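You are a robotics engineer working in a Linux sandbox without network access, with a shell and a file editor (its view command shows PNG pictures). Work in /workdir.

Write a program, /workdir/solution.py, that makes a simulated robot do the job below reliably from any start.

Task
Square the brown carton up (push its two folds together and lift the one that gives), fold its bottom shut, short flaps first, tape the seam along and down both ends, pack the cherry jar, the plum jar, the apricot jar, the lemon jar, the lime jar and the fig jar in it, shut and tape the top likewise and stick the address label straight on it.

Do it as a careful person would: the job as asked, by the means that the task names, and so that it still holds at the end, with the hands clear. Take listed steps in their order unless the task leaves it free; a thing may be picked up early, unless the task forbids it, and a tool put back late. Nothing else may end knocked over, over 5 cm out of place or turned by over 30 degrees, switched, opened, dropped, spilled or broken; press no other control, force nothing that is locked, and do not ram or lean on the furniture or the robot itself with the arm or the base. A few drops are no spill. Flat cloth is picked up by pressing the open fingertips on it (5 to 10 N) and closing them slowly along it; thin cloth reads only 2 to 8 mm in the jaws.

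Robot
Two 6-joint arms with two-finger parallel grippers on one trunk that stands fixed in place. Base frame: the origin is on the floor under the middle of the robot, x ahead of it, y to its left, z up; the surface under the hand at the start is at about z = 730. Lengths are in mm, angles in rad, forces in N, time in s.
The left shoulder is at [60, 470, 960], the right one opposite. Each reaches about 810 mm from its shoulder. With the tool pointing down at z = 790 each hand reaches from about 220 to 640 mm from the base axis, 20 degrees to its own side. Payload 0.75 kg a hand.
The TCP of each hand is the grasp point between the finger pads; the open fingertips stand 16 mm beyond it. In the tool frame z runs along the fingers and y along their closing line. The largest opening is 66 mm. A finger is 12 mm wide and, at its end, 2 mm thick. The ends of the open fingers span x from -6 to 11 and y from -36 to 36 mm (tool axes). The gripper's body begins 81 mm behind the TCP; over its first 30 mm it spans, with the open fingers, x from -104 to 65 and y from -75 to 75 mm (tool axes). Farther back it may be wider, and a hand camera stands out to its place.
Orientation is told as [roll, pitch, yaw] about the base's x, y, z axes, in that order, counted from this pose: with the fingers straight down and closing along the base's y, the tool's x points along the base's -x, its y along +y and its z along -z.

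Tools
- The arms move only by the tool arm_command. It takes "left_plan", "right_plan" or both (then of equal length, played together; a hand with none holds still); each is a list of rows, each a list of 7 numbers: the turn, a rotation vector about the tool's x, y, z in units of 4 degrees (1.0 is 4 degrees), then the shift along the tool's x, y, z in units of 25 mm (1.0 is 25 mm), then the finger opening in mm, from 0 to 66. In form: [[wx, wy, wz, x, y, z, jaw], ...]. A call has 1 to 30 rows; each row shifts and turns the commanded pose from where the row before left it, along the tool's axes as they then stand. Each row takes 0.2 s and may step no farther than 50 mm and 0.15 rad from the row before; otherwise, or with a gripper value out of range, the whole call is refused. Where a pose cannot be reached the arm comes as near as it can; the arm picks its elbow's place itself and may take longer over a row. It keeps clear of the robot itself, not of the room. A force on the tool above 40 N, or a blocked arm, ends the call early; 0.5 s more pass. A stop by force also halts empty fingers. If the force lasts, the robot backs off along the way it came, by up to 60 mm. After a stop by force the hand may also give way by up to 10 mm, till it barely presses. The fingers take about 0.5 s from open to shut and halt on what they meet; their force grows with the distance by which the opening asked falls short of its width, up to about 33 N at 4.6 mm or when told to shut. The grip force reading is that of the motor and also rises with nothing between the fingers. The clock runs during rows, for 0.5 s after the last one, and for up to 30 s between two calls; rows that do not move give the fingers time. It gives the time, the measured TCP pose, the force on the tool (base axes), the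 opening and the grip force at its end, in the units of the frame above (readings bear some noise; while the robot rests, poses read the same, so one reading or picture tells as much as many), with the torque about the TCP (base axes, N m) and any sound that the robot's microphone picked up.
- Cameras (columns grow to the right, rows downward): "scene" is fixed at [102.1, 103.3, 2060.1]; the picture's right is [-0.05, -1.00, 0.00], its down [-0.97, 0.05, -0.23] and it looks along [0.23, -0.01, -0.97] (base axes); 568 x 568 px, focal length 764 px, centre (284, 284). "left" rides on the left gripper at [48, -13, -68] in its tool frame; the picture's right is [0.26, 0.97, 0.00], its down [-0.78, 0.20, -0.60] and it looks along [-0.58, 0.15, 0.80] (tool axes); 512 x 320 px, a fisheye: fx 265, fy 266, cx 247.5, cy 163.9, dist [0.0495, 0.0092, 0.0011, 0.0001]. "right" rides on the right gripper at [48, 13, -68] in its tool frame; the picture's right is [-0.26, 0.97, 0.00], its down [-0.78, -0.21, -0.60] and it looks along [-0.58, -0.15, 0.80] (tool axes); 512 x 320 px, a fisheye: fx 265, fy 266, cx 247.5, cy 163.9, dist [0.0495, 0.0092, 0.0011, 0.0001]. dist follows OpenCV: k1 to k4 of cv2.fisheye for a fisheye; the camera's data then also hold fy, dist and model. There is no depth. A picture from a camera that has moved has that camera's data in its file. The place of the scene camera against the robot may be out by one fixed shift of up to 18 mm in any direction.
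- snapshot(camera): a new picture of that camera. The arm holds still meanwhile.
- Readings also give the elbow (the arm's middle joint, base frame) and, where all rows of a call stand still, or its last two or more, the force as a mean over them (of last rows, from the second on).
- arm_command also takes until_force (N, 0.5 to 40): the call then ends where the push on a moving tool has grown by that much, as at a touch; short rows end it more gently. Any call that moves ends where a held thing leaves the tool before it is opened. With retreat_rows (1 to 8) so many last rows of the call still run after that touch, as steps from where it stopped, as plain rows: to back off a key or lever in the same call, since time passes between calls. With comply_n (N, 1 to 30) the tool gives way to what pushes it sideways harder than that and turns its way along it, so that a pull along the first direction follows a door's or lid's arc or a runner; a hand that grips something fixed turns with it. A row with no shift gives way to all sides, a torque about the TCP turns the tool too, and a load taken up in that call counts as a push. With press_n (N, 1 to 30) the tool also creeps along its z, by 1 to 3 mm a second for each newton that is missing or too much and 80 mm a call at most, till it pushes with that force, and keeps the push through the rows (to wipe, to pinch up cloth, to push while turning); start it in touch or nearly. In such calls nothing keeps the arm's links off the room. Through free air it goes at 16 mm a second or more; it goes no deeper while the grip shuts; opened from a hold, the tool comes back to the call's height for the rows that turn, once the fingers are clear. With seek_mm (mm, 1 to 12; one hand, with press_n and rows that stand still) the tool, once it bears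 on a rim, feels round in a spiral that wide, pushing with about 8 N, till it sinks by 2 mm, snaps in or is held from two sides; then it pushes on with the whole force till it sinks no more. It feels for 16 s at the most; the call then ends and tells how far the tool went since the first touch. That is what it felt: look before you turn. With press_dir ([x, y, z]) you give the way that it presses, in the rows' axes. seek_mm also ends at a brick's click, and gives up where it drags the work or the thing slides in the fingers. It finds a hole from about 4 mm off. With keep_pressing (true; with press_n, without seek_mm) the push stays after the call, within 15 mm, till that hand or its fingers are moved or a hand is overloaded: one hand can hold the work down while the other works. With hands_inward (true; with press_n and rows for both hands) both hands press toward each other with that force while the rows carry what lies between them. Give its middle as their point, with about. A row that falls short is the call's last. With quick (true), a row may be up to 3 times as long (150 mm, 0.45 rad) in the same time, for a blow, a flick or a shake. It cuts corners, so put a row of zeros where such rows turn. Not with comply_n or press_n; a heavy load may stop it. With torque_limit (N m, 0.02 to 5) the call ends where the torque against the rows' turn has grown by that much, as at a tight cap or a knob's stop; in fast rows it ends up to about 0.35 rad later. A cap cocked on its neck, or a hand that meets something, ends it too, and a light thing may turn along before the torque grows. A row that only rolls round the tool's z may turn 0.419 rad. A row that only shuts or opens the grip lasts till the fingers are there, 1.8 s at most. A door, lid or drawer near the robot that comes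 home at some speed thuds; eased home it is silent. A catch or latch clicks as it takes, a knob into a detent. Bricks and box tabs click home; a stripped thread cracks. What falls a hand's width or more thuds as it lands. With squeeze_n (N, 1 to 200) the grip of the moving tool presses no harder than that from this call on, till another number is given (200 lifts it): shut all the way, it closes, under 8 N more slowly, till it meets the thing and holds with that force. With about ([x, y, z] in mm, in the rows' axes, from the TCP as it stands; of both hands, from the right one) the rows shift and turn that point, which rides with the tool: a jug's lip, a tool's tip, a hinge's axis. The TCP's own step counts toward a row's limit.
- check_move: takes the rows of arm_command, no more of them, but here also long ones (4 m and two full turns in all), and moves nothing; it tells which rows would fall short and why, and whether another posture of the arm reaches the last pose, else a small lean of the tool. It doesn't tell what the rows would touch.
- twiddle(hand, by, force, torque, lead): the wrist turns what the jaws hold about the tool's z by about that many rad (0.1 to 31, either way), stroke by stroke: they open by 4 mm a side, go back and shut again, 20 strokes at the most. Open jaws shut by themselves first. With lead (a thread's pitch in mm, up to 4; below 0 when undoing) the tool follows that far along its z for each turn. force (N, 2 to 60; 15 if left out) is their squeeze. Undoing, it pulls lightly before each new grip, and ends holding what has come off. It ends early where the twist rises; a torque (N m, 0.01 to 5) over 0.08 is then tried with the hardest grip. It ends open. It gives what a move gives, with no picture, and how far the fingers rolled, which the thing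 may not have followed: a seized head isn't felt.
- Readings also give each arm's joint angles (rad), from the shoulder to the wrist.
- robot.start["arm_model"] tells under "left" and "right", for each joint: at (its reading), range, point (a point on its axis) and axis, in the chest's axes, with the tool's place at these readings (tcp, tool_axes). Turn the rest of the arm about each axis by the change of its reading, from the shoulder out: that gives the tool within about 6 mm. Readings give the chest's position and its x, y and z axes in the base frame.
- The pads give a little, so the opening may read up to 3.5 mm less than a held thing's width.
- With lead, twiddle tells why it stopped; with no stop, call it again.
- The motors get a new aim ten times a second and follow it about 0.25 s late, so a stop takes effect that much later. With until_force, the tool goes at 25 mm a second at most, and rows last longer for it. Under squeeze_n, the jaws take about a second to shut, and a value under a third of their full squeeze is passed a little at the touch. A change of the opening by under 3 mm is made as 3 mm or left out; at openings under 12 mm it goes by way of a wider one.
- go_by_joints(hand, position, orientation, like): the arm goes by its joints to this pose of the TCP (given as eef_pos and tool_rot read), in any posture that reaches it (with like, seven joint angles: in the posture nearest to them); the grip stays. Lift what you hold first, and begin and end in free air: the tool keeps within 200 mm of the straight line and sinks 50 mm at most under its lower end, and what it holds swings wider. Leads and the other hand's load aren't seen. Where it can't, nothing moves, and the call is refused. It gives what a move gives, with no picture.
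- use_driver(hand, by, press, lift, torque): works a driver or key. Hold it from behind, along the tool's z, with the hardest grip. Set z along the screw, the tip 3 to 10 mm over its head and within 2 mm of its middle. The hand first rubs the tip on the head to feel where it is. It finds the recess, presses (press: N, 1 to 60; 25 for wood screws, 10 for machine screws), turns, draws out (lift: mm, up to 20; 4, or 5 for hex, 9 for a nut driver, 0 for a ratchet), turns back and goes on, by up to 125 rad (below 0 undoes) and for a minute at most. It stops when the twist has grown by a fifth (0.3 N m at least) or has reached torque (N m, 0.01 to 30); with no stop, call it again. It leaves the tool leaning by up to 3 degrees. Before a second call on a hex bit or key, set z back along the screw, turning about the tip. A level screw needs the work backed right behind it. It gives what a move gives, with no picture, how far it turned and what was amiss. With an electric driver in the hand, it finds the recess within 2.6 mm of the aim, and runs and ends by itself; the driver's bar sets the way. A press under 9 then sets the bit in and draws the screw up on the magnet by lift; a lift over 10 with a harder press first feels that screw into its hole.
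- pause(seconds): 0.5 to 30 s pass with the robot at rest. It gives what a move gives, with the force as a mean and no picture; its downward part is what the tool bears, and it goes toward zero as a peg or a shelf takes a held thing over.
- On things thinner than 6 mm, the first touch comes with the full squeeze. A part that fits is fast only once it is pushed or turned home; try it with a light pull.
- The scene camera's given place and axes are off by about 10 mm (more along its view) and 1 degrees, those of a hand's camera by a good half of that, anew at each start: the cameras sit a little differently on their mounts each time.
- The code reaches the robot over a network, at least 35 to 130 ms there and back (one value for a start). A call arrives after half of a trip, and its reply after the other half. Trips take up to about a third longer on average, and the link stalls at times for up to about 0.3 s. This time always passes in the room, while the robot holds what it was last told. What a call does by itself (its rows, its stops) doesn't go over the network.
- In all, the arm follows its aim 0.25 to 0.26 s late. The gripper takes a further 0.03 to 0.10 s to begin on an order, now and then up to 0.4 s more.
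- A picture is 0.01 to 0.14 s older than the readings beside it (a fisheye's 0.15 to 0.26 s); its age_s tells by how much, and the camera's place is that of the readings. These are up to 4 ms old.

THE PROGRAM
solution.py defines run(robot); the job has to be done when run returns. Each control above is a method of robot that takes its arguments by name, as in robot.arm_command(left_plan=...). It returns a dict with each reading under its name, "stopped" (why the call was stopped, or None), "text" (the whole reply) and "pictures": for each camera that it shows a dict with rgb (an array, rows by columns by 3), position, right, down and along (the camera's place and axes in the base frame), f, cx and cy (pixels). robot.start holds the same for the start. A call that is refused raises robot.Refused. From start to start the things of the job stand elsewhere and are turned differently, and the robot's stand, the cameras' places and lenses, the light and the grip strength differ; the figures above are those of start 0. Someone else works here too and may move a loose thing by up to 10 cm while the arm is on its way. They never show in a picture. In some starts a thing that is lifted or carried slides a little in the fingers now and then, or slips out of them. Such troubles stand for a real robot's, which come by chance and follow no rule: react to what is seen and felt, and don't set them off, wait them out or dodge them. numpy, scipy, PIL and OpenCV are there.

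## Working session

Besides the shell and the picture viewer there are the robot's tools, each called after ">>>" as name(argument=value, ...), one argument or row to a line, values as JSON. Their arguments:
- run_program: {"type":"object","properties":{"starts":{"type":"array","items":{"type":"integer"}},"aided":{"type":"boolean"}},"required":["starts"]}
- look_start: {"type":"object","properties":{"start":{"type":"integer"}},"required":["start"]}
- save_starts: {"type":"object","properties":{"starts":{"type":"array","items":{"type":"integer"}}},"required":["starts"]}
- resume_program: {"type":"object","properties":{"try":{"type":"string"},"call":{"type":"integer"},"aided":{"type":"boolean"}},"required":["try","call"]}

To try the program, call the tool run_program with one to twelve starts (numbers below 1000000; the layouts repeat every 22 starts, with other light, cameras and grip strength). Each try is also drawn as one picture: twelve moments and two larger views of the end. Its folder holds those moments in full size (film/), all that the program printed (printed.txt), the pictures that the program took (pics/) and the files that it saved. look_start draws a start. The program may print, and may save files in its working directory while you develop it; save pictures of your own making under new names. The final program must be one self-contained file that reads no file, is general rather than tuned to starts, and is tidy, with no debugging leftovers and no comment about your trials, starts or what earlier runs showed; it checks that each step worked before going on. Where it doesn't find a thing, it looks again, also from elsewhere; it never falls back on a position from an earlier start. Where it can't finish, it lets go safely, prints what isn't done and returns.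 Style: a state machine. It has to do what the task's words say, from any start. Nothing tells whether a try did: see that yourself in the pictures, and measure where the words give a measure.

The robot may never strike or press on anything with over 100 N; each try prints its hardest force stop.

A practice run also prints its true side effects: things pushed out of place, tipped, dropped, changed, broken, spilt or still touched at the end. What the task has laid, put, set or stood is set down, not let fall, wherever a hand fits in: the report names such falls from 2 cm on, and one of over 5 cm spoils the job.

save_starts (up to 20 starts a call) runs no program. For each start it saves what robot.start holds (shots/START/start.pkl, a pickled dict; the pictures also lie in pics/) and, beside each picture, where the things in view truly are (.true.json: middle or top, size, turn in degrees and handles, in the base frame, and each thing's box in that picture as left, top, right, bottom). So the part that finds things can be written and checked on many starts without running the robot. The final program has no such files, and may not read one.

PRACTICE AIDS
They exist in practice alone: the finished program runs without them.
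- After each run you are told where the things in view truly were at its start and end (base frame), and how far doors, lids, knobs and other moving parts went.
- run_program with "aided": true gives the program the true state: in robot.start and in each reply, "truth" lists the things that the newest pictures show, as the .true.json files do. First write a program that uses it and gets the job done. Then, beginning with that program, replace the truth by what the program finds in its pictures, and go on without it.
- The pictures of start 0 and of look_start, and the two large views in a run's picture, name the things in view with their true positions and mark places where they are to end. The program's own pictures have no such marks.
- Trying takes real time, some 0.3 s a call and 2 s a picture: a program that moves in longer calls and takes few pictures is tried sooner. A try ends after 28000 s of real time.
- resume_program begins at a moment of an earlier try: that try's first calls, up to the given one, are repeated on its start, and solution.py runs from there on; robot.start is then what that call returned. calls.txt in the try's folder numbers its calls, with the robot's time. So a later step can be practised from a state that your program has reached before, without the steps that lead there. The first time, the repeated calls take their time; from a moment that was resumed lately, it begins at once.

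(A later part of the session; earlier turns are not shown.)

```bash
cd /workdir && cat src/f_job.py | sed -n 710,961p | cut -c1-220
```

```text
        self.roll(stages[-1:], 16)
        self.rig.settle('left')

    def press_roller(self, stage, forces, sound):
        """At a stage on an end wall, press ever harder till the sound is heard. Gives the force at which it came, or None."""
        return next((force for force in forces if self.roll([(*stage[:3], math.copysign(force, stage[3]), 0)], hold=2)[sound]), None)

    def tape_wall(self, stages):
        """Roll along an end wall, where the gun yields in the grip by an unknown measure. Gives at how many stages the tape took, and the force."""
        found = [self.press_roller(stages[0], (6, 9, 12, 15), 'rip')]
        force = (found[0] or 12) + 3
        for stage in stages[1:]:
            found.append(self.press_roller(stage, range(force, min(force + 7, 22), 3), 'rip'))
            force = found[-1] or force
        return sum(map(bool, found)), force

    def tape(self):
        """Roll the tape up the near end, along the seam and down the far end, and cut it there."""
        rig, way = self.rig, ROLLER_WAY
        rig['left'].bearing = self.gun_grip[:3, 3]
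        self.poise(way['to near end'])
        near, _ = self.tape_wall(way['near end'])
        self.poise(way['to top'])
        first = self.roll(way['first half'])
        rig.move(right=self.bar(50, 24, 18), mm=10, push=NO_PUSH)
        rig.move(right=[self.bar(50, -50, 18), self.bar(0, -50, 18)], mm=20)
        rig.move(right=self.bar(0, -50, 0), mm=6, push=-22 * Z, hold=1)
        second = self.roll(way['second half'])
        self.poise(way['to far end'])
        far, force = self.tape_wall(way['far end'])
        for stage in way['cut']:
            if self.press_roller(stage, (force, force + 3), 'snap'):
                break
        self.roll(way['away'], 16)
        rig['left'].bearing = np.zeros(3)
        rig.move(right=self.bar(0, -50, 70), mm=15, push=NO_PUSH)
        rig.park('right')
        self.sealed = min(near, first['rip'], second['rip'], far) >= 2 and not (first + second)['snap']
        self.note(f'heard {near} {dict(first)} {dict(second)} {far}')
        return 'return_gun'

    def return_gun(self):
        rig = self.rig
        rig.park('right')
        path, = rig.begin(left=[self.gun_home])
        rig.move(left=path[1], mm=15)
        rig.settle('left', within=2.5)
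        with suppress(Stopped):
            rig.move(left=[path[2], shifted(path[3], 2 * Z)], mm=10, hold=1)
        self.note('down')
        rig.grip('left', 56, hold=1)
        rig.loads['left'], self.gun_grip = (), None
        rig.move(left=path[-2::-1], mm=25)
        self.look(self.carton.folded({1: 90, 3: 90}) if self.sealed else self.carton, 5, 7)
        if self.sealed and min(self.carton.flaps[1::2]) > 78:
            self.seams += 1
        else:
            print('The tape has not taken all along the seam.')
        return self.next_state()

    # ------------------------------------------------------------ turning the carton over and packing it

    def stroke(self, side, quarter):
        """A hand's poses as it comes to a long wall, gives the carton a quarter turn toward itself and leaves it.

        The fingertips have a hold on the card only while they are nearly square to it.
        """
        s, start = SIDE[side], self.carton.values[:3]
        grip = vec(45, 0, -46) if quarter else vec(6, 0, 22)

        def hand(t, lift, half=78):
            a = 90 * (quarter + t)
            x, y, yaw = start + min(a / 90, 1) * (FLIP_PLACE - start)
            height = TABLE + 106 * sin(a) + (131 * cos(a) if a < 90 else -59 * cos(a))
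            tube = pose([x, y, height + lift], turn(Z, yaw)) @ pose(-30 * sin(a) * X, turn(Y, -a))
            return tube @ pose(grip, turn(Y, 90 * (quarter + 1))) @ tip(half * s * Y, aim(leaning(-s * Y, 90 - 7 * t), s * X))

        return [hand(0, 50, 115), hand(0, 0, 98), hand(0, 0), hand(0, 20), *[hand(t, 25) for t in np.linspace(0.125, 1, 8)],
                hand(1, 0 if quarter else 2), hand(1, 2, 98), hand(1, 50, 115)]

    def flip(self):
        """Press the long walls between both hands and turn the carton over, a quarter turn at a time."""
        rig = self.rig
        for quarter in (0, 1):
            left, right = rig.begin(48, **{side: [self.stroke(side, quarter)] for side in SIDE})
            squeeze = {side: 14 * path[2][:3, 2] for side, path in zip(SIDE, (left, right))}
            rig.move(left=left[1], right=right[1], mm=20)
            rig.move(left=left[2], right=right[2], mm=6)
            rig.move(left=[left[2]] * 3, right=[right[2]] * 3, push=squeeze, hold=1)
            self.note('squeezed')
            rig.move(left=left[3:8], right=right[3:8], mm=10, deg=5)
            self.note('turning')
            rig.move(left=left[8:12], right=right[8:12], mm=10, deg=5)
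            self.note('turned')
            with suppress(Stopped):
                rig.move(left=left[12], right=right[12], mm=6, push={side: force / 3 for side, force in squeeze.items()}, hold=1)
            self.note('down')
            rig.move(left=left[13], right=right[13], mm=6, push=NO_PUSH)
            rig.move(left=left[14], right=right[14], mm=20)
            self.note('off')
        self.look(Standing(*FLIP_PLACE, 0, 0, 0, 0, 0, rim=UPRIGHT))
        return self.next_state()

    def draw_near(self):
        """Bring the carton to where both hands reach into it."""
        if self.clear_away(lambda p: near_place(p, *np.linspace(self.carton.values[:3], PACK_PLACE, 3))):
            return 'draw_near'
        return self.bend_flap(1, Standing(*PACK_PLACE, 0, *self.carton.flaps, rim=UPRIGHT))

    def spread(self):
        """Bend two opposite top flaps outward, to make way for the hands."""
        rig, carton, paths = self.rig, self.carton, {}
        flaps = LONG_FLAPS if max(carton.flaps[1::2]) > -26 else SHORT_FLAPS
        for side, i in zip(SIDE, flaps):
            outward = carton.flap(i, 0)[:3, 1]
            R = aim(leaning(-outward, 20), cross(Z, outward))
            angles = *np.linspace(carton.flaps[i] + 25, -90, 9), -65, -45, -28
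            path = [tip(apply(carton.flap(i, a), np.interp(a, (-50, 25), (50, 64)) * Z), R) for a in angles]
            paths[side] = [[shifted(path[0], 50 * Z), *path, shifted(path[-1], 50 * Z)]]
        left, right = rig.begin(60, **paths)
        for part, mm, hold in ((slice(1, 2), 20, 0), (slice(2, 6), 9, 0), (slice(6, 10), 9, 3), (slice(10, 13), 9, 0), (slice(13, 14), 25, 0)):
            rig.move(left=left[part], right=right[part], mm=mm, hold=hold)
            self.note('spread')
        self.look(carton.folded(dict.fromkeys(flaps, -44)), *[4 + i for i in flaps])
        return self.next_state()

    def way_to_pack(self, name, lid, carton, slots):
        """A hand and one of the places in the carton for a jar that stands there, or None."""
        for lean in sorted({slot[-1] for slot in slots}, key=abs):
            paths = jar_paths(lid, lean, self.obstacles(name, carton))
            for side in (side for side in ('right', 'left') if self.rig.can(side, paths, 0.15)):
                for slot in slots:
                    if slot[-1] == lean and self.rig.can(side, slot_paths(carton, side, slot), 0.08):
                        return side, slot
        return None

    def pack(self):
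        """Pack the next jar that can be had, if need be by way of a handier spot."""
        self.follow_jars()
        carton = self.carton
        free = [slot for slot in SLOTS if all(np.linalg.norm(p[:2] - slot[:2]) > 45 for p in self.packed.values())]
        for name in (name for name in JARS if name in self.jars):
            way = self.way_to_pack(name, self.jars[name], carton, free)
            if way:
                side, slot = way
                if self.take_jar(name, side, slot[-1]):
                    self.set_jar(side, *self.rig.begin(**{side: slot_paths(carton, side, slot)}), jaw=55)
                    self.packed[name] = vec(*slot[:2], LID_LEVEL + slot[2] - carton.rim)
                    del self.jars[name]
            if way or self.move_jar(name, lambda spot: self.way_to_pack(name, spot, carton, free)):
                self.look(carton)
                return self.next_state()
        return 'uncover'

    def uncover(self):
        """Drag the open carton away from a jar that it keeps the hands from."""
        name, lid = next(iter(self.jars.items()))
        for shift in ((0, 45, 0), (45, 45, 0), (0, 85, 0), (45, 90, 0), (45, 0, 0), (0, -40, 0)):
            place = Standing(*np.add(PACK_PLACE, shift), 0, *self.carton.flaps, rim=UPRIGHT, slack=8)
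            free = not any(near_place(p, place.values[:3]) for p in self.jars.values())
            if free and self.rig.can('left', self.flap_paths(1, place, ()), 0.1) and self.holds(lid, self.obstacles(name, place)):
                return self.bend_flap(1, place)
        raise Trouble(f'the {name} jar is out of reach')

    # ------------------------------------------------------------ the label

    @property
    def label_place(self):
        """Where the label belongs: lengthwise on the right-hand long flap."""
        return self.carton.T @ pose([0, -34, 1])

    def label_ways(self):
        """The ways to take the label and lay it on: how well the arm follows, the hand, and its hold."""
        blocks, ways = [self.carton.parts[0], feeder_blocks(self.label)[0], ROOM[2]], []
        for side in SIDE:
            for hold in label_holds(side):
                paths = peel_path(self.label, hold), lay_path(self.label_place, hold)
                if is_clear(paths[0], blocks, HAND_BALLS[2:]):
                    ways.append((min(self.rig.best(side, path) for path in paths), side, hold))
        return ways

    def fetch_label(self):
        rig = self.rig
        self.find_label()
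        closer = [label for label in (trace_label(picture, self.label) for picture in rig.peek(self.label[:3, 3], 260)) if label is not None]
        self.label = blend(closer[0], closer[-1], 0.5) if closer else self.label
        self.note(f'label {len(closer)}', self.label)
        _, side, hold = max(self.label_ways(), key=lambda way: way[0])
        rig.park(other(side))
        path, = rig.begin(24, **{side: [peel_path(self.label, hold)]})
        rig.move(**{side: path[1]}, mm=20)
        rig.settle(side)
        rig.move(**{side: path[2]}, mm=8, hold=1)
        self.pinch(side, 0)
        self.label_hand = side, hold
        rig.move(**{side: path[3]}, mm=6)
        self.note('peeling')
        rig.move(**{side: path[4:]}, mm=8)
        self.note('peeled')
        return 'lay_label'

    def press_label(self, side, count):
        """Press on so many spots of the label, and stay on the last. The fingertips would drag the label if they slid. Gives the way off."""
        rig = self.rig
        path, = rig.begin(40, **{side: rig.prefer(side, touch_paths(side, self.label_place))})
        for touch in path[1:count + 1]:
            lift = max((touch - rig[side].aimed)[2, 3] + 12, 0)
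            rig.move(**{side: [shifted(rig[side].aimed, lift * Z), shifted(touch, 12 * Z)]}, mm=15, push=NO_PUSH)
            rig.move(**{side: [touch] * 2}, mm=6, push=-8 * Z, hold=1)
            self.note('pressed')
        return {side: [shifted(path[count], 20 * Z), path[-1]]}

    def on_feeder(self, picture):
        label = spot_label(picture)
        return label is not None and apart(label, self.label)[0] < 110

    def lay_label(self):
        """One hand lays the label down. The other presses it on, and holds it there while the first one lets go of its sticky end."""
        rig, (side, hold) = self.rig, self.label_hand
        rig.park(other(side))
        path, = rig.begin(**{side: [lay_path(self.label_place, hold)]})
        self.label_hand = None
        if self.on_feeder(rig.picture('scene')):
            raise Trouble('the label is still on its feeder')
        self.laid = True
        rig.move(**{side: path[1:-1]}, mm=8, hold=1)
        self.note('laid')
        way_off = self.press_label(other(side), 4)
        rig.grip(side, 14, hold=1)
        rig.move(**{side: path[-1]}, mm=8)
        self.note('out')
        rig.move(**{side: shifted(backed(path[-1], 30), 50 * Z)}, mm=30)
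        rig.move(**way_off, mm=30, push=NO_PUSH)
        return 'smooth_label'

    def smooth_label(self):
        self.rig.park('right')
        self.rig.move(**self.press_label('left', 6), mm=30, push=NO_PUSH)
        return 'check_label'

    def check_label(self):
        place = self.label_place
        traced = [trace_label(picture, place) for picture in (*self.rig.peek(place[:3, 3], 300), self.glance())]
        self.note(f'label {[None if label is None else np.round(apart(label, place), 1).tolist() for label in traced]}')
        if any(label is not None and apart(label, place)[1] < 8 for label in traced):
            return 'done'
        self.laid = not self.on_feeder(self.scene)
        raise Trouble('the label does not lie straight on the carton')


def run(robot):
    Job(robot).work()
```

```bash
cd /workdir && cat src/c_travel.py
```

```text
# ---------------------------------------------------------------- travel through free air

PARK = vec(0.55, -0.35, 1.93, 0, 1.56, 0)
# Balls that cover a hand: x, y, z in tool axes, and the radius.
HAND_BALLS = np.array([[2, -34, 8, 9], [2, 34, 8, 9], [-6, -42, -35, 20], [-6, 42, -35, 20], [-8, -58, -92, 22], [-8, 58, -92, 22],
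                       [-8, 0, -105, 36], [47, 0, -84, 22], [-80, 0, -100, 30], [0, 0, -155, 45], [0, 0, -205, 45]], float)


class Block:
    """A box-shaped obstacle: its pose and its half sizes, and a radius by which it is larger all round."""

    def __init__(self, T, half, radius=0.0):
        self.into, self.half, self.radius = inv(T), np.asarray(half, float), radius

    def distance(self, points):
        out = np.abs(apply(self.into, points)) - self.half
        return np.linalg.norm(np.maximum(out, 0), axis=-1) + np.minimum(out.max(-1), 0) - self.radius


def is_clear(path, blocks, balls=HAND_BALLS):
    """Whether the hand keeps off the blocks in all of these poses."""
    points = np.array([apply(T, balls[:, :3]) for T in path])
    return all(np.min(block.distance(points) - balls[:, 3]) > 4 for block in blocks)


ROOM = [Block(pose([500, 0, 640]), [900, 900, 140]),  # the table and the low things on it
        Block(pose([0, 0, 740]), [172, 900, 98]),  # the robot's stand
        Block(pose([790, 350, 800], turn(Y, 35)), [70, 330, 250])]  # the leaflet


def arm_balls(side, q, load=()):
    T, joints, _ = chain(side, q)
    balls = np.vstack([HAND_BALLS, *load])
    forearm = np.linspace(joints[2], joints[3], 4, endpoint=False)
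    return np.vstack([apply(T, balls[:, :3]), forearm]), np.append(balls[:, 3], [42] * 4)


def other(side):
    return 'right' if side == 'left' else 'left'


class Traveller(Rig):
    """A rig that finds its own way between the places where it works."""

    def __init__(self, robot):
        super().__init__(robot)
        self.blocks, self.loads = {}, {side: () for side in SIDE}

    def clearance(self, side, q, beside=None):
        points, radii = arm_balls(side, q, self.loads[side])
        room = min(np.min(block.distance(points) - radii) for block in [*ROOM, *self.blocks.values()])
        theirs, sizes = arm_balls(other(side), self[other(side)].goal if beside is None else beside, self.loads[other(side)])
        return min(room, np.min(np.linalg.norm(points[:, None] - theirs, axis=-1) - radii[:, None] - sizes))

    def ease(self, side, q, path):
        """The least margin from the joints' ends, a straight wrist and the furniture on the way from posture q through the poses."""
        worst = 0.35
        for A, B in zip(path[:1] + path, path):
            for T in between(A, B, steps(A, B, 40, 8)):
                last, q = q, nearest_posture(side, T, q)
                if q is None:
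                    return -1.0
                points, radii = arm_balls(side, q - self[side].offset, self.loads[side])
                room = min(np.min(block.distance(points) - radii) for block in ROOM[1:])
                worst = min(worst, margin(side, q - self[side].offset), 2 * wrist_bend(last, q)[0] - 0.1, 0.1 + room / 100)
        return worst

    def best(self, side, path):
        return max((self.ease(side, q, path) for q in postures(side, path[0])), default=-1)

    def can(self, side, paths, least=0.25):
        return any(self.ease(side, q, path) > least for path in paths for q in postures(side, path[0])[:1])

    def prefer(self, side, paths):
        """The first of the paths that the arm follows with ease; all of them if there is no such one."""
        return next(([path] for path in paths if self.can(side, [path], 0.16)), paths)

    def entry(self, side, paths):
        """Of equally good paths, the one that the arm follows best, and the posture in which to begin it."""
        options = []
        for path in paths:
            for q in postures(side, path[0]):
                room = self.ease(side, q, path)
                if room > 0.04:
                    flipped = q[4] < 0.15
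                    options.append((room * 8 - np.abs(q - PARK)[3:].sum() / 3 - 2 * flipped, q, path))
        if not options:
            raise OutOfReach(f'the {side} hand has no way to work at {np.round(paths[0][0][:3, 3])}')
        return max(options, key=lambda option: option[0])[1:]

    def raised(self, side, q, height):
        """Postures that have the tool of posture q higher up."""
        T = forward(side, q)
        options = [nearest_posture(side, shifted(T, (max(height - T[2, 3], 0)) * Z + toward), q)
                   for toward in (0 * Z, 70 * unit((shoulder(side) - T[:3, 3]) * (1, 1, 0)))]
        return [option for option in options if margin(side, option) > 0.08 and option[4] * q[4] > 0][:1]

    def route(self, side, q):
        start = self[side].goal
        routes = [[q]]
        for height in (940, 990, 1040, 1120):
            up, down = self.raised(side, start, height), self.raised(side, q, height)
            routes += [down + [q], up + [q], up + down + [q], up + [PARK] + down + [q]]

        def cost(a, b):
            intrusion = np.mean([max(20 - self.clearance(side, p), 0) ** 2 for p in np.linspace(a, b, 11)])
            return np.max(np.abs(b - a) * (2, 2, 2, 1, 1, 1)) * (1 + intrusion / 15) + 0.1

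        return min(routes, key=lambda stops: sum(map(cost, [start] + stops, stops)))

    def track(self, side, stops):
        """The postures, row by row, on the way through the stops."""
        track, pace = [self[side].goal], 0.65 if len(self.loads[side]) else 1.0
        for q in stops:
            n = max(steps(forward(side, track[-1]), forward(side, q), 42 * pace, 7.5 * pace), math.ceil(np.abs(q - track[-1]).max() / 0.2))
            track += list(np.linspace(track[-1], q, n + 1)[1:])
        return track[1:]

    def follow(self, side, stops, jaw):
        """Go through the stops. Rows cannot take the wrist through straight, so there it goes by its joints."""
        start, ahead = self[side].goal, []
        for stop in stops:
            if start[4] * stop[4] < 0:
                straight, bend = start + (stop - start) * start[4] / (start[4] - stop[4]), np.eye(6)[4] * np.sign(stop[4])
                self.play({side: self.track(side, ahead + [straight - 0.3 * bend])}, jaw, NO_PUSH)
                self.go_by_joints(side, straight + 0.3 * bend)
                ahead = []
            start, ahead = stop, ahead + [stop]
        self.play({side: self.track(side, ahead)}, jaw, NO_PUSH)

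    def travel(self, jaw=None, **goals):
        """Bring one hand or both to postures, keeping clear of the room and of each other."""
        if len(goals) == 2 and all(q[4] * self[side].goal[4] > 0 for side, q in goals.items()):
            tracks = {side: self.track(side, self.route(side, q)) for side, q in goals.items()}
            n = max(map(len, tracks.values()))
            tracks = {side: track + track[-1:] * (n - len(track)) for side, track in tracks.items()}
            apiece = min(self.clearance(side, q, PARK) for side in tracks for q in tracks[side])
            if min(self.clearance('left', a, b) for a, b in zip(tracks['left'], tracks['right'])) > min(15, apiece - 1):
                return self.play(tracks, jaw, NO_PUSH)
        for side in sorted(goals, key=lambda side: -self.clearance(side, goals[side])):
            self.follow(side, self.route(side, goals[side]), jaw)

    def begin(self, jaw=None, **choices):
        """Travel to the first pose of the best of each hand's paths. Gives the paths that were chosen."""
        chosen = {side: self.entry(side, paths) for side, paths in choices.items()}
        self.travel(jaw, **{side: q for side, (q, _) in chosen.items()})
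        self.settle(*chosen)
        return [path for _, path in chosen.values()]

    def park(self, *sides):
        goals = {side: PARK for side in sides or SIDE if np.abs(self[side].goal - PARK).max() > 0.05}
        if goals:
            self.travel(**goals)
        for side in sorted(self.unsure.intersection(goals)):
            self.go_by_joints(side, PARK)

    def peek(self, target, distance=360):
        """Pictures of a place from those of the empty hands that can have it in view above their open fingers."""
        goals = dict.fromkeys(SIDE, PARK)
        for side in SIDE:
            toward = unit((target - shoulder(side)) * (1, 1, 0))
            views = [pose(target - far * leaning(toward, tilt), aim(leaning(toward, tilt - 21), cross(Z, toward)))
                     for far in (distance, 0.8 * distance) for tilt in (32, 44, 20, 56, 8, 68, -5)]
            goals[side] = next((q for T in views for q in postures(side, T)[:1]
                                if self.ease(side, q, [T]) > 0.15 and self.clearance(side, q, goals[other(side)]) > 25), PARK)
        self.travel(66, **goals)
        return [self.picture(side) for side in SIDE if goals[side] is not PARK]

    def back_off(self, side, away):
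        """Draw a hand away from whatever it touches, and then up, as far as it goes with ease."""
        arm = self[side]
        home = unit((shoulder(side) - arm.aimed[:3, 3]) * (1, 1, 0))
        firsts = [shifted(arm.aimed, share * away + inward * home) for share, inward in ((1, 0), (0.6, 0), (0.6, 15), (0.3, 25))]
        paths = [[first, shifted(first, rise * Z + inward * home)] for first in firsts for rise in (100, 50, 10) for inward in (0, 35)]
        with suppress(OutOfReach, Stopped):
            self.move(**{side: max(paths, key=lambda path: min(self.ease(side, arm.goal, path), 0.06))}, mm=15)


def either_roll(path):
    """A path, and the same with the fingers changing places."""
    return [list(path), [T @ pose(0 * Z, turn(Z, 180)) for T in path]]
```

```bash
cd /workdir && cat src/a_core.py
```

```text
"""Set up a flat carton, tape its bottom, pack six jars, tape its top and label it.

Lengths are in mm and in the base frame; poses are 4 x 4 matrices.
"""
import math
import re
from collections import Counter
from contextlib import suppress
from functools import cached_property
from itertools import product

import cv2
import numpy as np
from scipy.optimize import least_squares

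# ---------------------------------------------------------------- geometry

TABLE = 730.0
X, Y, Z = np.eye(3)
DOWN = np.diag([-1.0, 1.0, -1.0])
SIDE = {'left': 1.0, 'right': -1.0}
NO_PUSH = np.zeros(3)


def vec(*values):
    return np.array(values, float)


def unit(v):
    return np.asarray(v, float) / np.linalg.norm(v)


def cross(a, b):
    return vec(a[1] * b[2] - a[2] * b[1], a[2] * b[0] - a[0] * b[2], a[0] * b[1] - a[1] * b[0])


def sin(deg):
    return math.sin(math.radians(deg))


def cos(deg):
    return math.cos(math.radians(deg))


def wrap(deg, period=360.0):
    return (deg + period / 2) % period - period / 2


def heading(v):
    return math.degrees(math.atan2(v[1], v[0]))


def level(deg):
    return vec(cos(deg), sin(deg), 0)


def spin(w):
    """The rotation matrix of a rotation vector."""
    return cv2.Rodrigues(np.array(w, float))[0]


def turn(axis, deg):
    return spin(unit(axis) * math.radians(deg))


def rotvec(R):
    w = vec(R[2, 1] - R[1, 2], R[0, 2] - R[2, 0], R[1, 0] - R[0, 1]) / 2
    s, c = np.linalg.norm(w), (np.trace(R) - 1) / 2
    if s < 1e-6:
        return w if c > 0 else cv2.Rodrigues(np.array(R))[0].ravel()
    return w * math.atan2(s, c) / s


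def pose(p, R=np.eye(3)):
    T = np.eye(4)
    T[:3, :3], T[:3, 3] = R, p
    return T


def inv(T):
    return pose(-T[:3, :3].T @ T[:3, 3], T[:3, :3].T)


def apply(T, p):
    return np.asarray(p, float) @ T[:3, :3].T + T[:3, 3]


def shifted(T, d):
    return pose(T[:3, 3] + d, T[:3, :3])


def backed(T, mm):
    """The tool pose drawn back along its fingers."""
    return shifted(T, -mm * T[:3, 2])


def about(p, axis, deg):
    R = turn(axis, deg)
    return pose(np.asarray(p) - R @ p, R)


def aim(z, y):
    """Tool axes with the fingers along z, closing as nearly as may be along y."""
    z = unit(z)
    y = unit(np.asarray(y, float) - z * np.dot(y, z))
    return np.column_stack([cross(y, z), y, z])


def leaning(d, deg):
    """The direction that leans from straight down toward the level direction d."""
    return unit(d) * sin(deg) - Z * cos(deg)


def tip(p, R):
    """The tool pose that has its fingertips at p."""
    return pose(np.asarray(p, float) - 16 * R[:, 2], R)


def blend(A, B, t):
    return pose(A[:3, 3] + t * (B[:3, 3] - A[:3, 3]), A[:3, :3] @ spin(t * rotvec(A[:3, :3].T @ B[:3, :3])))


def apart(A, B):
    """Distance and angle (degrees) between two poses."""
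    return np.linalg.norm(A[:3, 3] - B[:3, 3]), math.degrees(np.linalg.norm(rotvec(A[:3, :3].T @ B[:3, :3])))


def steps(A, B, mm, deg):
    distance, angle = apart(A, B)
    return max(1, math.ceil(max(distance / mm, angle / deg) - 1e-6))


def between(A, B, n):
    return [blend(A, B, (i + 1) / n) for i in range(n)]


class Trouble(Exception):
    """A step did not work out."""


class OutOfReach(Trouble):
    """An arm cannot do what was planned; nothing has moved."""


class Stopped(Trouble):
    """A move was cut short."""


# ---------------------------------------------------------------- kinematics

RANGE = np.array([[-3.054, 3.054], [-1.815, 1.221], [0.35, 3.106], [-3.054, 3.054], [-1.832, 2.199], [-3.054, 3.054]])
UPPER_ARM, FOREARM, HAND, ELBOW_BEND = 305.94, 300.0, 200.0, 0.1974
PLAY = np.radians([0.22, 1.05, 0.52, 0.17, 0.26, 0.24])  # friction lets a joint trail its aim by this much
SAG = np.radians([0, 0.3, 0.1, 0, 0, 0])
STIFFNESS = vec(200, 185, 400, 65, 250, 30)  # N m / rad


def shoulder(side):
    return vec(60, 470 * SIDE[side], 960)


def roll_z(a):
    c, s = math.cos(a), math.sin(a)
    return np.array([[c, -s, 0], [s, c, 0], [0, 0, 1]])


def pitch_y(a):
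    c, s = math.cos(a), math.sin(a)
    return np.array([[c, 0, s], [0, 1, 0], [-s, 0, c]])


def chain(side, q):
    """The tool pose, and a point and the direction of each joint's axis."""
    s, base = -SIDE[side], shoulder(side)
    waist = roll_z(s * q[0])
    elbow = base + waist @ pitch_y(q[1] + ELBOW_BEND)[:, 2] * UPPER_ARM
    fore = waist @ pitch_y(q[1] + q[2]) @ roll_z(s * q[3])
    wrist = elbow + fore[:, 2] * FOREARM
    R = fore @ pitch_y(q[4]) @ roll_z(s * q[5])
    axes = [s * Z, waist[:, 1], waist[:, 1], s * fore[:, 2], fore[:, 1], s * R[:, 2]]
    return pose(wrist + R[:, 2] * HAND, R), np.array([base, base, elbow, wrist, wrist, wrist]), np.array(axes)


def forward(side, q):
    return chain(side, q)[0]


def jacobian(side, q):
    """How the TCP shifts (m) and turns with each joint."""
    T, points, axes = chain(side, q)
    return np.vstack([np.cross(axes, T[:3, 3] - points).T / 1000, axes.T])


def postures(side, T):
    """The two sets of joint angles that give the pose; none if it is too far."""
    s = -SIDE[side]
    w = T[:3, 3] - HAND * T[:3, 2] - shoulder(side)
    d = np.linalg.norm(w)
    if not 20 < d < UPPER_ARM + FOREARM - 0.01:
        return []
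    waist = math.atan2(w[1], w[0])
    lift = math.atan2(math.hypot(w[0], w[1]), w[2]) - math.acos((UPPER_ARM ** 2 + d ** 2 - FOREARM ** 2) / (2 * UPPER_ARM * d))
    bend = math.pi - math.acos((UPPER_ARM ** 2 + FOREARM ** 2 - d ** 2) / (2 * UPPER_ARM * FOREARM))
    M = (roll_z(waist) @ pitch_y(lift + bend)).T @ T[:3, :3]
    return [vec(s * waist, lift - ELBOW_BEND, bend + ELBOW_BEND, s * math.atan2(k * M[1, 2], k * M[0, 2]),
                k * math.acos(min(1, max(-1, M[2, 2]))), s * math.atan2(k * M[2, 1], -k * M[2, 0])) for k in (1, -1)]


def nearest_posture(side, T, q):
    options = postures(side, T)
    for option in options:
        option[[3, 5]] += 2 * math.pi * np.round((q - option)[[3, 5]] / (2 * math.pi))
    return min(options, key=lambda option: np.abs(option - q).sum(), default=None)


def wrist_bend(a, b):
    """On the step between two postures: the least bend of the wrist, and how much the hand swings about it."""
    first, last = (q[4] * vec(math.cos(q[3]), math.sin(q[3])) for q in (a, b))
    swing = last - first
    return np.linalg.norm(first + swing * np.clip(-first @ swing / (swing @ swing + 1e-12), 0, 1)), np.linalg.norm(swing)


def hasty(a, b):
    """Whether the step between two postures is too long for one row; a nearly straight wrist needs very short ones."""
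    bend, swing = wrist_bend(a, b)
    return np.abs(a - b).max() > 0.3 or bend < 0.13 and swing > 0.015


def margin(side, q):
    """Room (rad) to the joints' ends and, in like measure, before the left elbow swings out to the room's wall."""
    if q is None:
        return -1.0
    outward = -math.sin(q[0]) * math.sin(q[1] + ELBOW_BEND) * UPPER_ARM if side == 'left' and q[0] > 0 else 0
    return min(np.min(q - RANGE[:, 0]), np.min(RANGE[:, 1] - q), (60 - outward) / 100)


# ---------------------------------------------------------------- pictures

def _mount(position, right, down):
    z = unit(cross(right, down))
    return pose(position, aim(z, down))


MOUNT = {'left': _mount([47.6, -12.6, -67.3], [0.26, 0.97, 0], [-0.78, 0.2, -0.6]),
         'right': _mount([47.6, 12.6, -68.9], [-0.26, 0.97, 0], [-0.78, -0.21, -0.6])}


def viewpoint(side, target, direction, distance, right):
    """The tool pose from which the hand's camera looks at the target."""
    z = unit(direction)
    return pose(np.asarray(target) - distance * z, aim(z, cross(z, right))) @ inv(MOUNT[side])


class Picture:
    def __init__(self, camera, data):
        self.camera, self.rgb = camera, np.ascontiguousarray(data['rgb'], np.uint8)
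        self.fisheye = data.get('model') == 'fisheye'
        self.T = self.told = pose(data['position'], aim(data['along'], data['down']))
        self.focal, self.centre = vec(data['f'], data.get('fy', data['f'])), vec(data['cx'], data['cy'])
        self.dist = np.asarray(data.get('dist', [0] * 4), float)

    def project(self, points, T=None):
        T = self.T if T is None else T
        p = (np.asarray(points, float) - T[:3, 3]) @ T[:3, :3]
        if not self.fisheye:
            return self.centre + self.focal * p[..., :2] / np.maximum(p[..., 2:], 1.0)
        r = np.maximum(np.hypot(p[..., 0], p[..., 1]), 1e-9)
        angle = np.arctan2(r, p[..., 2])
        return self.centre + self.focal * p[..., :2] * (angle * np.polyval([*self.dist[::-1], 1], angle ** 2) / r)[..., None]

    def shows(self, pixels, border=2):
        return np.all((pixels >= border) & (pixels <= np.array(self.rgb.shape[1::-1]) - 1 - border), axis=-1)


def sample(image, pixels, border=cv2.BORDER_REPLICATE):
    """An image's values at a two-dimensional array of pixel places."""
    return cv2.remap(image, *np.moveaxis(np.float32(pixels), -1, 0).copy(), cv2.INTER_LINEAR, borderMode=border)


# ---------------------------------------------------------------- the arms

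class Arm:
    """What is known of one arm. Its angles are the true ones: the readings plus an offset."""

    def __init__(self, side, reading):
        self.side, self.offset, self.mount = side, np.zeros(6), np.eye(4)
        self.jaw = reading[side + '_finger_gap']
        self.read(reading)
        self.restart()

    def read(self, reading):
        roll, pitch, yaw = reading[self.side + '_tool_rot']
        self.told = pose(reading[self.side + '_eef_pos'], roll_z(yaw) @ pitch_y(pitch) @ spin(X * roll) @ DOWN)
        self.angles = np.delete(reading[self.side + '_joint angles'], 2)
        self.gap, self.force = reading[self.side + '_finger_gap'], vec(*reading[self.side + '_force'])

    def restart(self):
        """Take the present pose as the commanded one."""
        self.sent, self.goal = self.told, self.q
        self.way, self.trim, self.push, self.bearing = np.zeros(6), np.zeros(6), np.zeros(3), np.zeros(3)

    @property
    def q(self):
        return self.angles + self.offset

    @property
    def at(self):
        return self.corrected(self.told, self.angles)

    @property
    def aimed(self):
        return forward(self.side, self.goal)

    def corrected(self, told, angles):
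        return told @ inv(forward(self.side, angles)) @ forward(self.side, angles + self.offset)

    def follow_wrist(self):
        """A wrist that came near straight may have gone on bent the other way."""
        if np.abs(self.goal - self.q).max() > 1.5:
            self.goal, self.trim = nearest_posture(self.side, self.aimed, self.q), np.zeros(6)

    def note_way(self, change):
        self.way = np.clip(self.way + change / np.maximum(0.004, PLAY / 4), -1, 1)

    def command_for(self, q, push):
        """The pose to send so that the joints come to q and the tool's bearing point pushes with that force."""
        self.note_way(q - self.goal)
        self.goal = q
        lever = forward(self.side, q)[:3, :3] @ self.bearing / 1000
        strain = jacobian(self.side, q).T @ np.append(push, cross(lever, push)) / STIFFNESS
        return forward(self.side, q - self.offset + self.trim + PLAY * self.way - SAG + strain)


class Rig:
    """Moves the two arms to true poses, and takes pictures with true camera places."""

    def __init__(self, robot):
        self.robot, self.reading = robot, robot.start
        self.arms = {side: Arm(side, robot.start) for side in SIDE}
        self.scene_shift = np.eye(4)
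        self.heard, self.still = Counter(), True
        self.unsure = set()  # the arms whose commanded pose is known only roughly, since a stop

    def __getitem__(self, side):
        return self.arms[side]

    def call(self, name, **arguments):
        try:
            self.reading = getattr(self.robot, name)(**arguments)
        except self.robot.Refused as refusal:
            raise Trouble(f'{name} was refused: {refusal}') from refusal
        self.still = name == 'pause' or self.still and name == 'snapshot'
        if 'left_eef_pos' in self.reading:
            for arm in self.arms.values():
                arm.read(self.reading)
        self.heard.update({sound for sound in ('rip', 'snap') for line in self.reading['text'].split('\n')
                           if line.startswith('heard') and sound in line})
        return self.reading

    def picture(self, camera):
        if not self.still and camera != 'scene':
            self.call('pause', seconds=0.5)
        picture = Picture(camera, self.call('snapshot', camera=camera)['pictures'][camera])
        picture.angles = None if camera == 'scene' else self[camera].angles
        self.place(picture)
        return picture

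    def place(self, picture):
        if picture.camera == 'scene':
            picture.T = picture.told @ self.scene_shift
        else:
            arm = self[picture.camera]
            picture.T = forward(arm.side, picture.angles + arm.offset) @ MOUNT[arm.side] @ arm.mount

    def move(self, mm=40.0, deg=7.0, jaw=None, push=None, hold=0, **paths):
        """Take one hand or both in straight lines through poses, at mm and deg a row at the most."""
        paths = {side: [path] if isinstance(path, np.ndarray) else list(path) for side, path in paths.items()}
        legs = max(map(len, paths.values()))
        poses = {side: [self[side].aimed] for side in paths}
        for leg in range(legs):
            ends = {side: path[min(leg, len(path) - 1)] for side, path in paths.items()}
            n = max(steps(poses[side][-1], ends[side], mm, deg) for side in paths)
            for side in paths:
                poses[side] += between(poses[side][-1], ends[side], n)
        tracks, row = {side: [self[side].goal] for side in paths}, 1
        while row < len(poses[side]):
            ahead = {side: nearest_posture(side, poses[side][row], tracks[side][-1]) for side in paths}
            for side, q in ahead.items():
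                if q is None or margin(side, q - self[side].offset) < 0.02:
                    raise OutOfReach(f'the {side} hand cannot reach {np.round(poses[side][row][:3, 3])}')
            if any(hasty(tracks[side][-1], q) and steps(*poses[side][row - 1:row + 1], 1, 0.3) > 1 for side, q in ahead.items()):
                for P in poses.values():
                    P.insert(row, blend(P[row - 1], P[row], 0.5))
                continue
            tracks, row = {side: tracks[side] + [q] for side, q in ahead.items()}, row + 1
        self.play({side: track[1:] for side, track in tracks.items()}, jaw, push, hold)

    def play(self, tracks, jaw=None, push=None, hold=0):
        """Go through equally long lists of postures; the push changes evenly on the way."""
        poses = {}
        for side, track in tracks.items():
            arm = self[side]
            pushes = np.linspace(arm.push, self.pick(push, side, arm.push), len(track) + 1)[1:]
            poses[side] = [arm.command_for(q, force) for q, force in zip(track, pushes)]
            poses[side] += poses[side][-1:] * hold
            arm.push, arm.jaw = pushes[-1], self.pick(jaw, side, arm.jaw)
        ahead = [dict(zip(poses, stop)) for stop in zip(*poses.values())]
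        while ahead:
            ahead = self.send(ahead)
        for side in tracks:
            self[side].follow_wrist()

    def send(self, stops):
        """Make one call's worth of the way through the stops, each a pose for every hand that moves. Gives the stops that are left."""
        rows = [{side: self[side].sent for side in stops[0]}]
        for stop in stops:
            n = max(steps(rows[-1][side], T, 49, 8.5) for side, T in stop.items())
            rows += [{side: blend(rows[-1][side], T, (i + 1) / n) for side, T in stop.items()} for i in range(n)]
        plans = {side + '_plan': [self.row(side, A[side], B[side]) for A, B in zip(rows, rows[1:31])] for side in stops[0]}
        unsure, self.unsure = self.unsure, set(SIDE)
        reply = self.call('arm_command', **plans)
        if not reply['stopped'] and 'short by' not in reply['text']:
            self.unsure = unsure
            for side, T in rows[:31][-1].items():
                self[side].sent = T
            return rows[31:]
        slid = re.search(r'row (\d+) \((left|right) hand\): the held thing left', reply['stopped'] or '')
        if slid and self[slid[2]].jaw > 0:  # a flap has slid between fingers that were not meant to hold it
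            for side in (*stops[0], slid[2]):
                self[side].sent = self[side].told
            return rows[int(slid[1]):]
        for side in stops[0]:
            self[side].restart()
        raise Stopped(f"a move was cut short: {reply['stopped'] or 'out of reach'}")

    def row(self, side, A, B):
        D = inv(A) @ B
        return np.round([*np.degrees(rotvec(D[:3, :3])) / 4, *D[:3, 3] / 25, self[side].jaw], 6).tolist()

    @staticmethod
    def pick(value, side, default):
        value = value.get(side) if isinstance(value, dict) else value
        return default if value is None else value

    def grip(self, side, jaw, hold=0):
        self.play({side: [self[side].goal]}, jaw, None, hold)

    def settle(self, *sides, within=1.5):
        """In free air, trim the commands till the hands are where they are meant to be."""
        for _ in range(3):
            off = [side for side in sides if apart(self[side].at, self[side].aimed)[0] > within]
            if not off:
                return
            for side in off:
                arm = self[side]
                wanted, now = arm.aimed, arm.at
                miss = np.append((wanted - now)[:3, 3] / 1000, rotvec(wanted[:3, :3] @ now[:3, :3].T))
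                error = np.clip(np.linalg.lstsq(jacobian(side, arm.goal), miss, rcond=0.03)[0], -0.05, 0.05)
                error[np.abs(error) < 0.0015] = 0
                arm.trim = arm.trim + error
                arm.way = np.where(error == 0, arm.way, np.sign(error))
            self.play({side: [self[side].goal] for side in off})

    def touch_down(self, *sides, reach=7):
        """Creep on downward, in steps, till each hand sinks no more. Gives how far below its present aim each one rests."""
        start, met = {side: self[side].aimed[2, 3] for side in sides}, {}
        for _ in range(reach):
            before = {side: self[side].at[2, 3] for side in sides if side not in met}
            self.move(**{side: shifted(self[side].aimed, -3 * Z) for side in before}, hold=1)
            for side, height in before.items():
                now = self[side].at[2, 3]
                if height - now < 1.2 and now - self[side].aimed[2, 3] > 2:
                    met[side] = start[side] - now
            if len(met) == len(sides):
                return [met[side] for side in sides]
        raise Trouble('nothing was felt under the hand')

    def go_by_joints(self, side, q):
        arm = self[side]
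        T = forward(side, q - arm.offset)
        R = T[:3, :3] @ DOWN
        self.call('go_by_joints', hand=side, position=T[:3, 3].tolist(), like=np.insert(q - arm.offset, 2, 0).tolist(),
                  orientation=[math.atan2(R[2, 1], R[2, 2]), -math.asin(np.clip(R[2, 0], -1, 1)), math.atan2(R[1, 0], R[0, 0])])
        arm.restart()
        self.unsure.discard(side)
```

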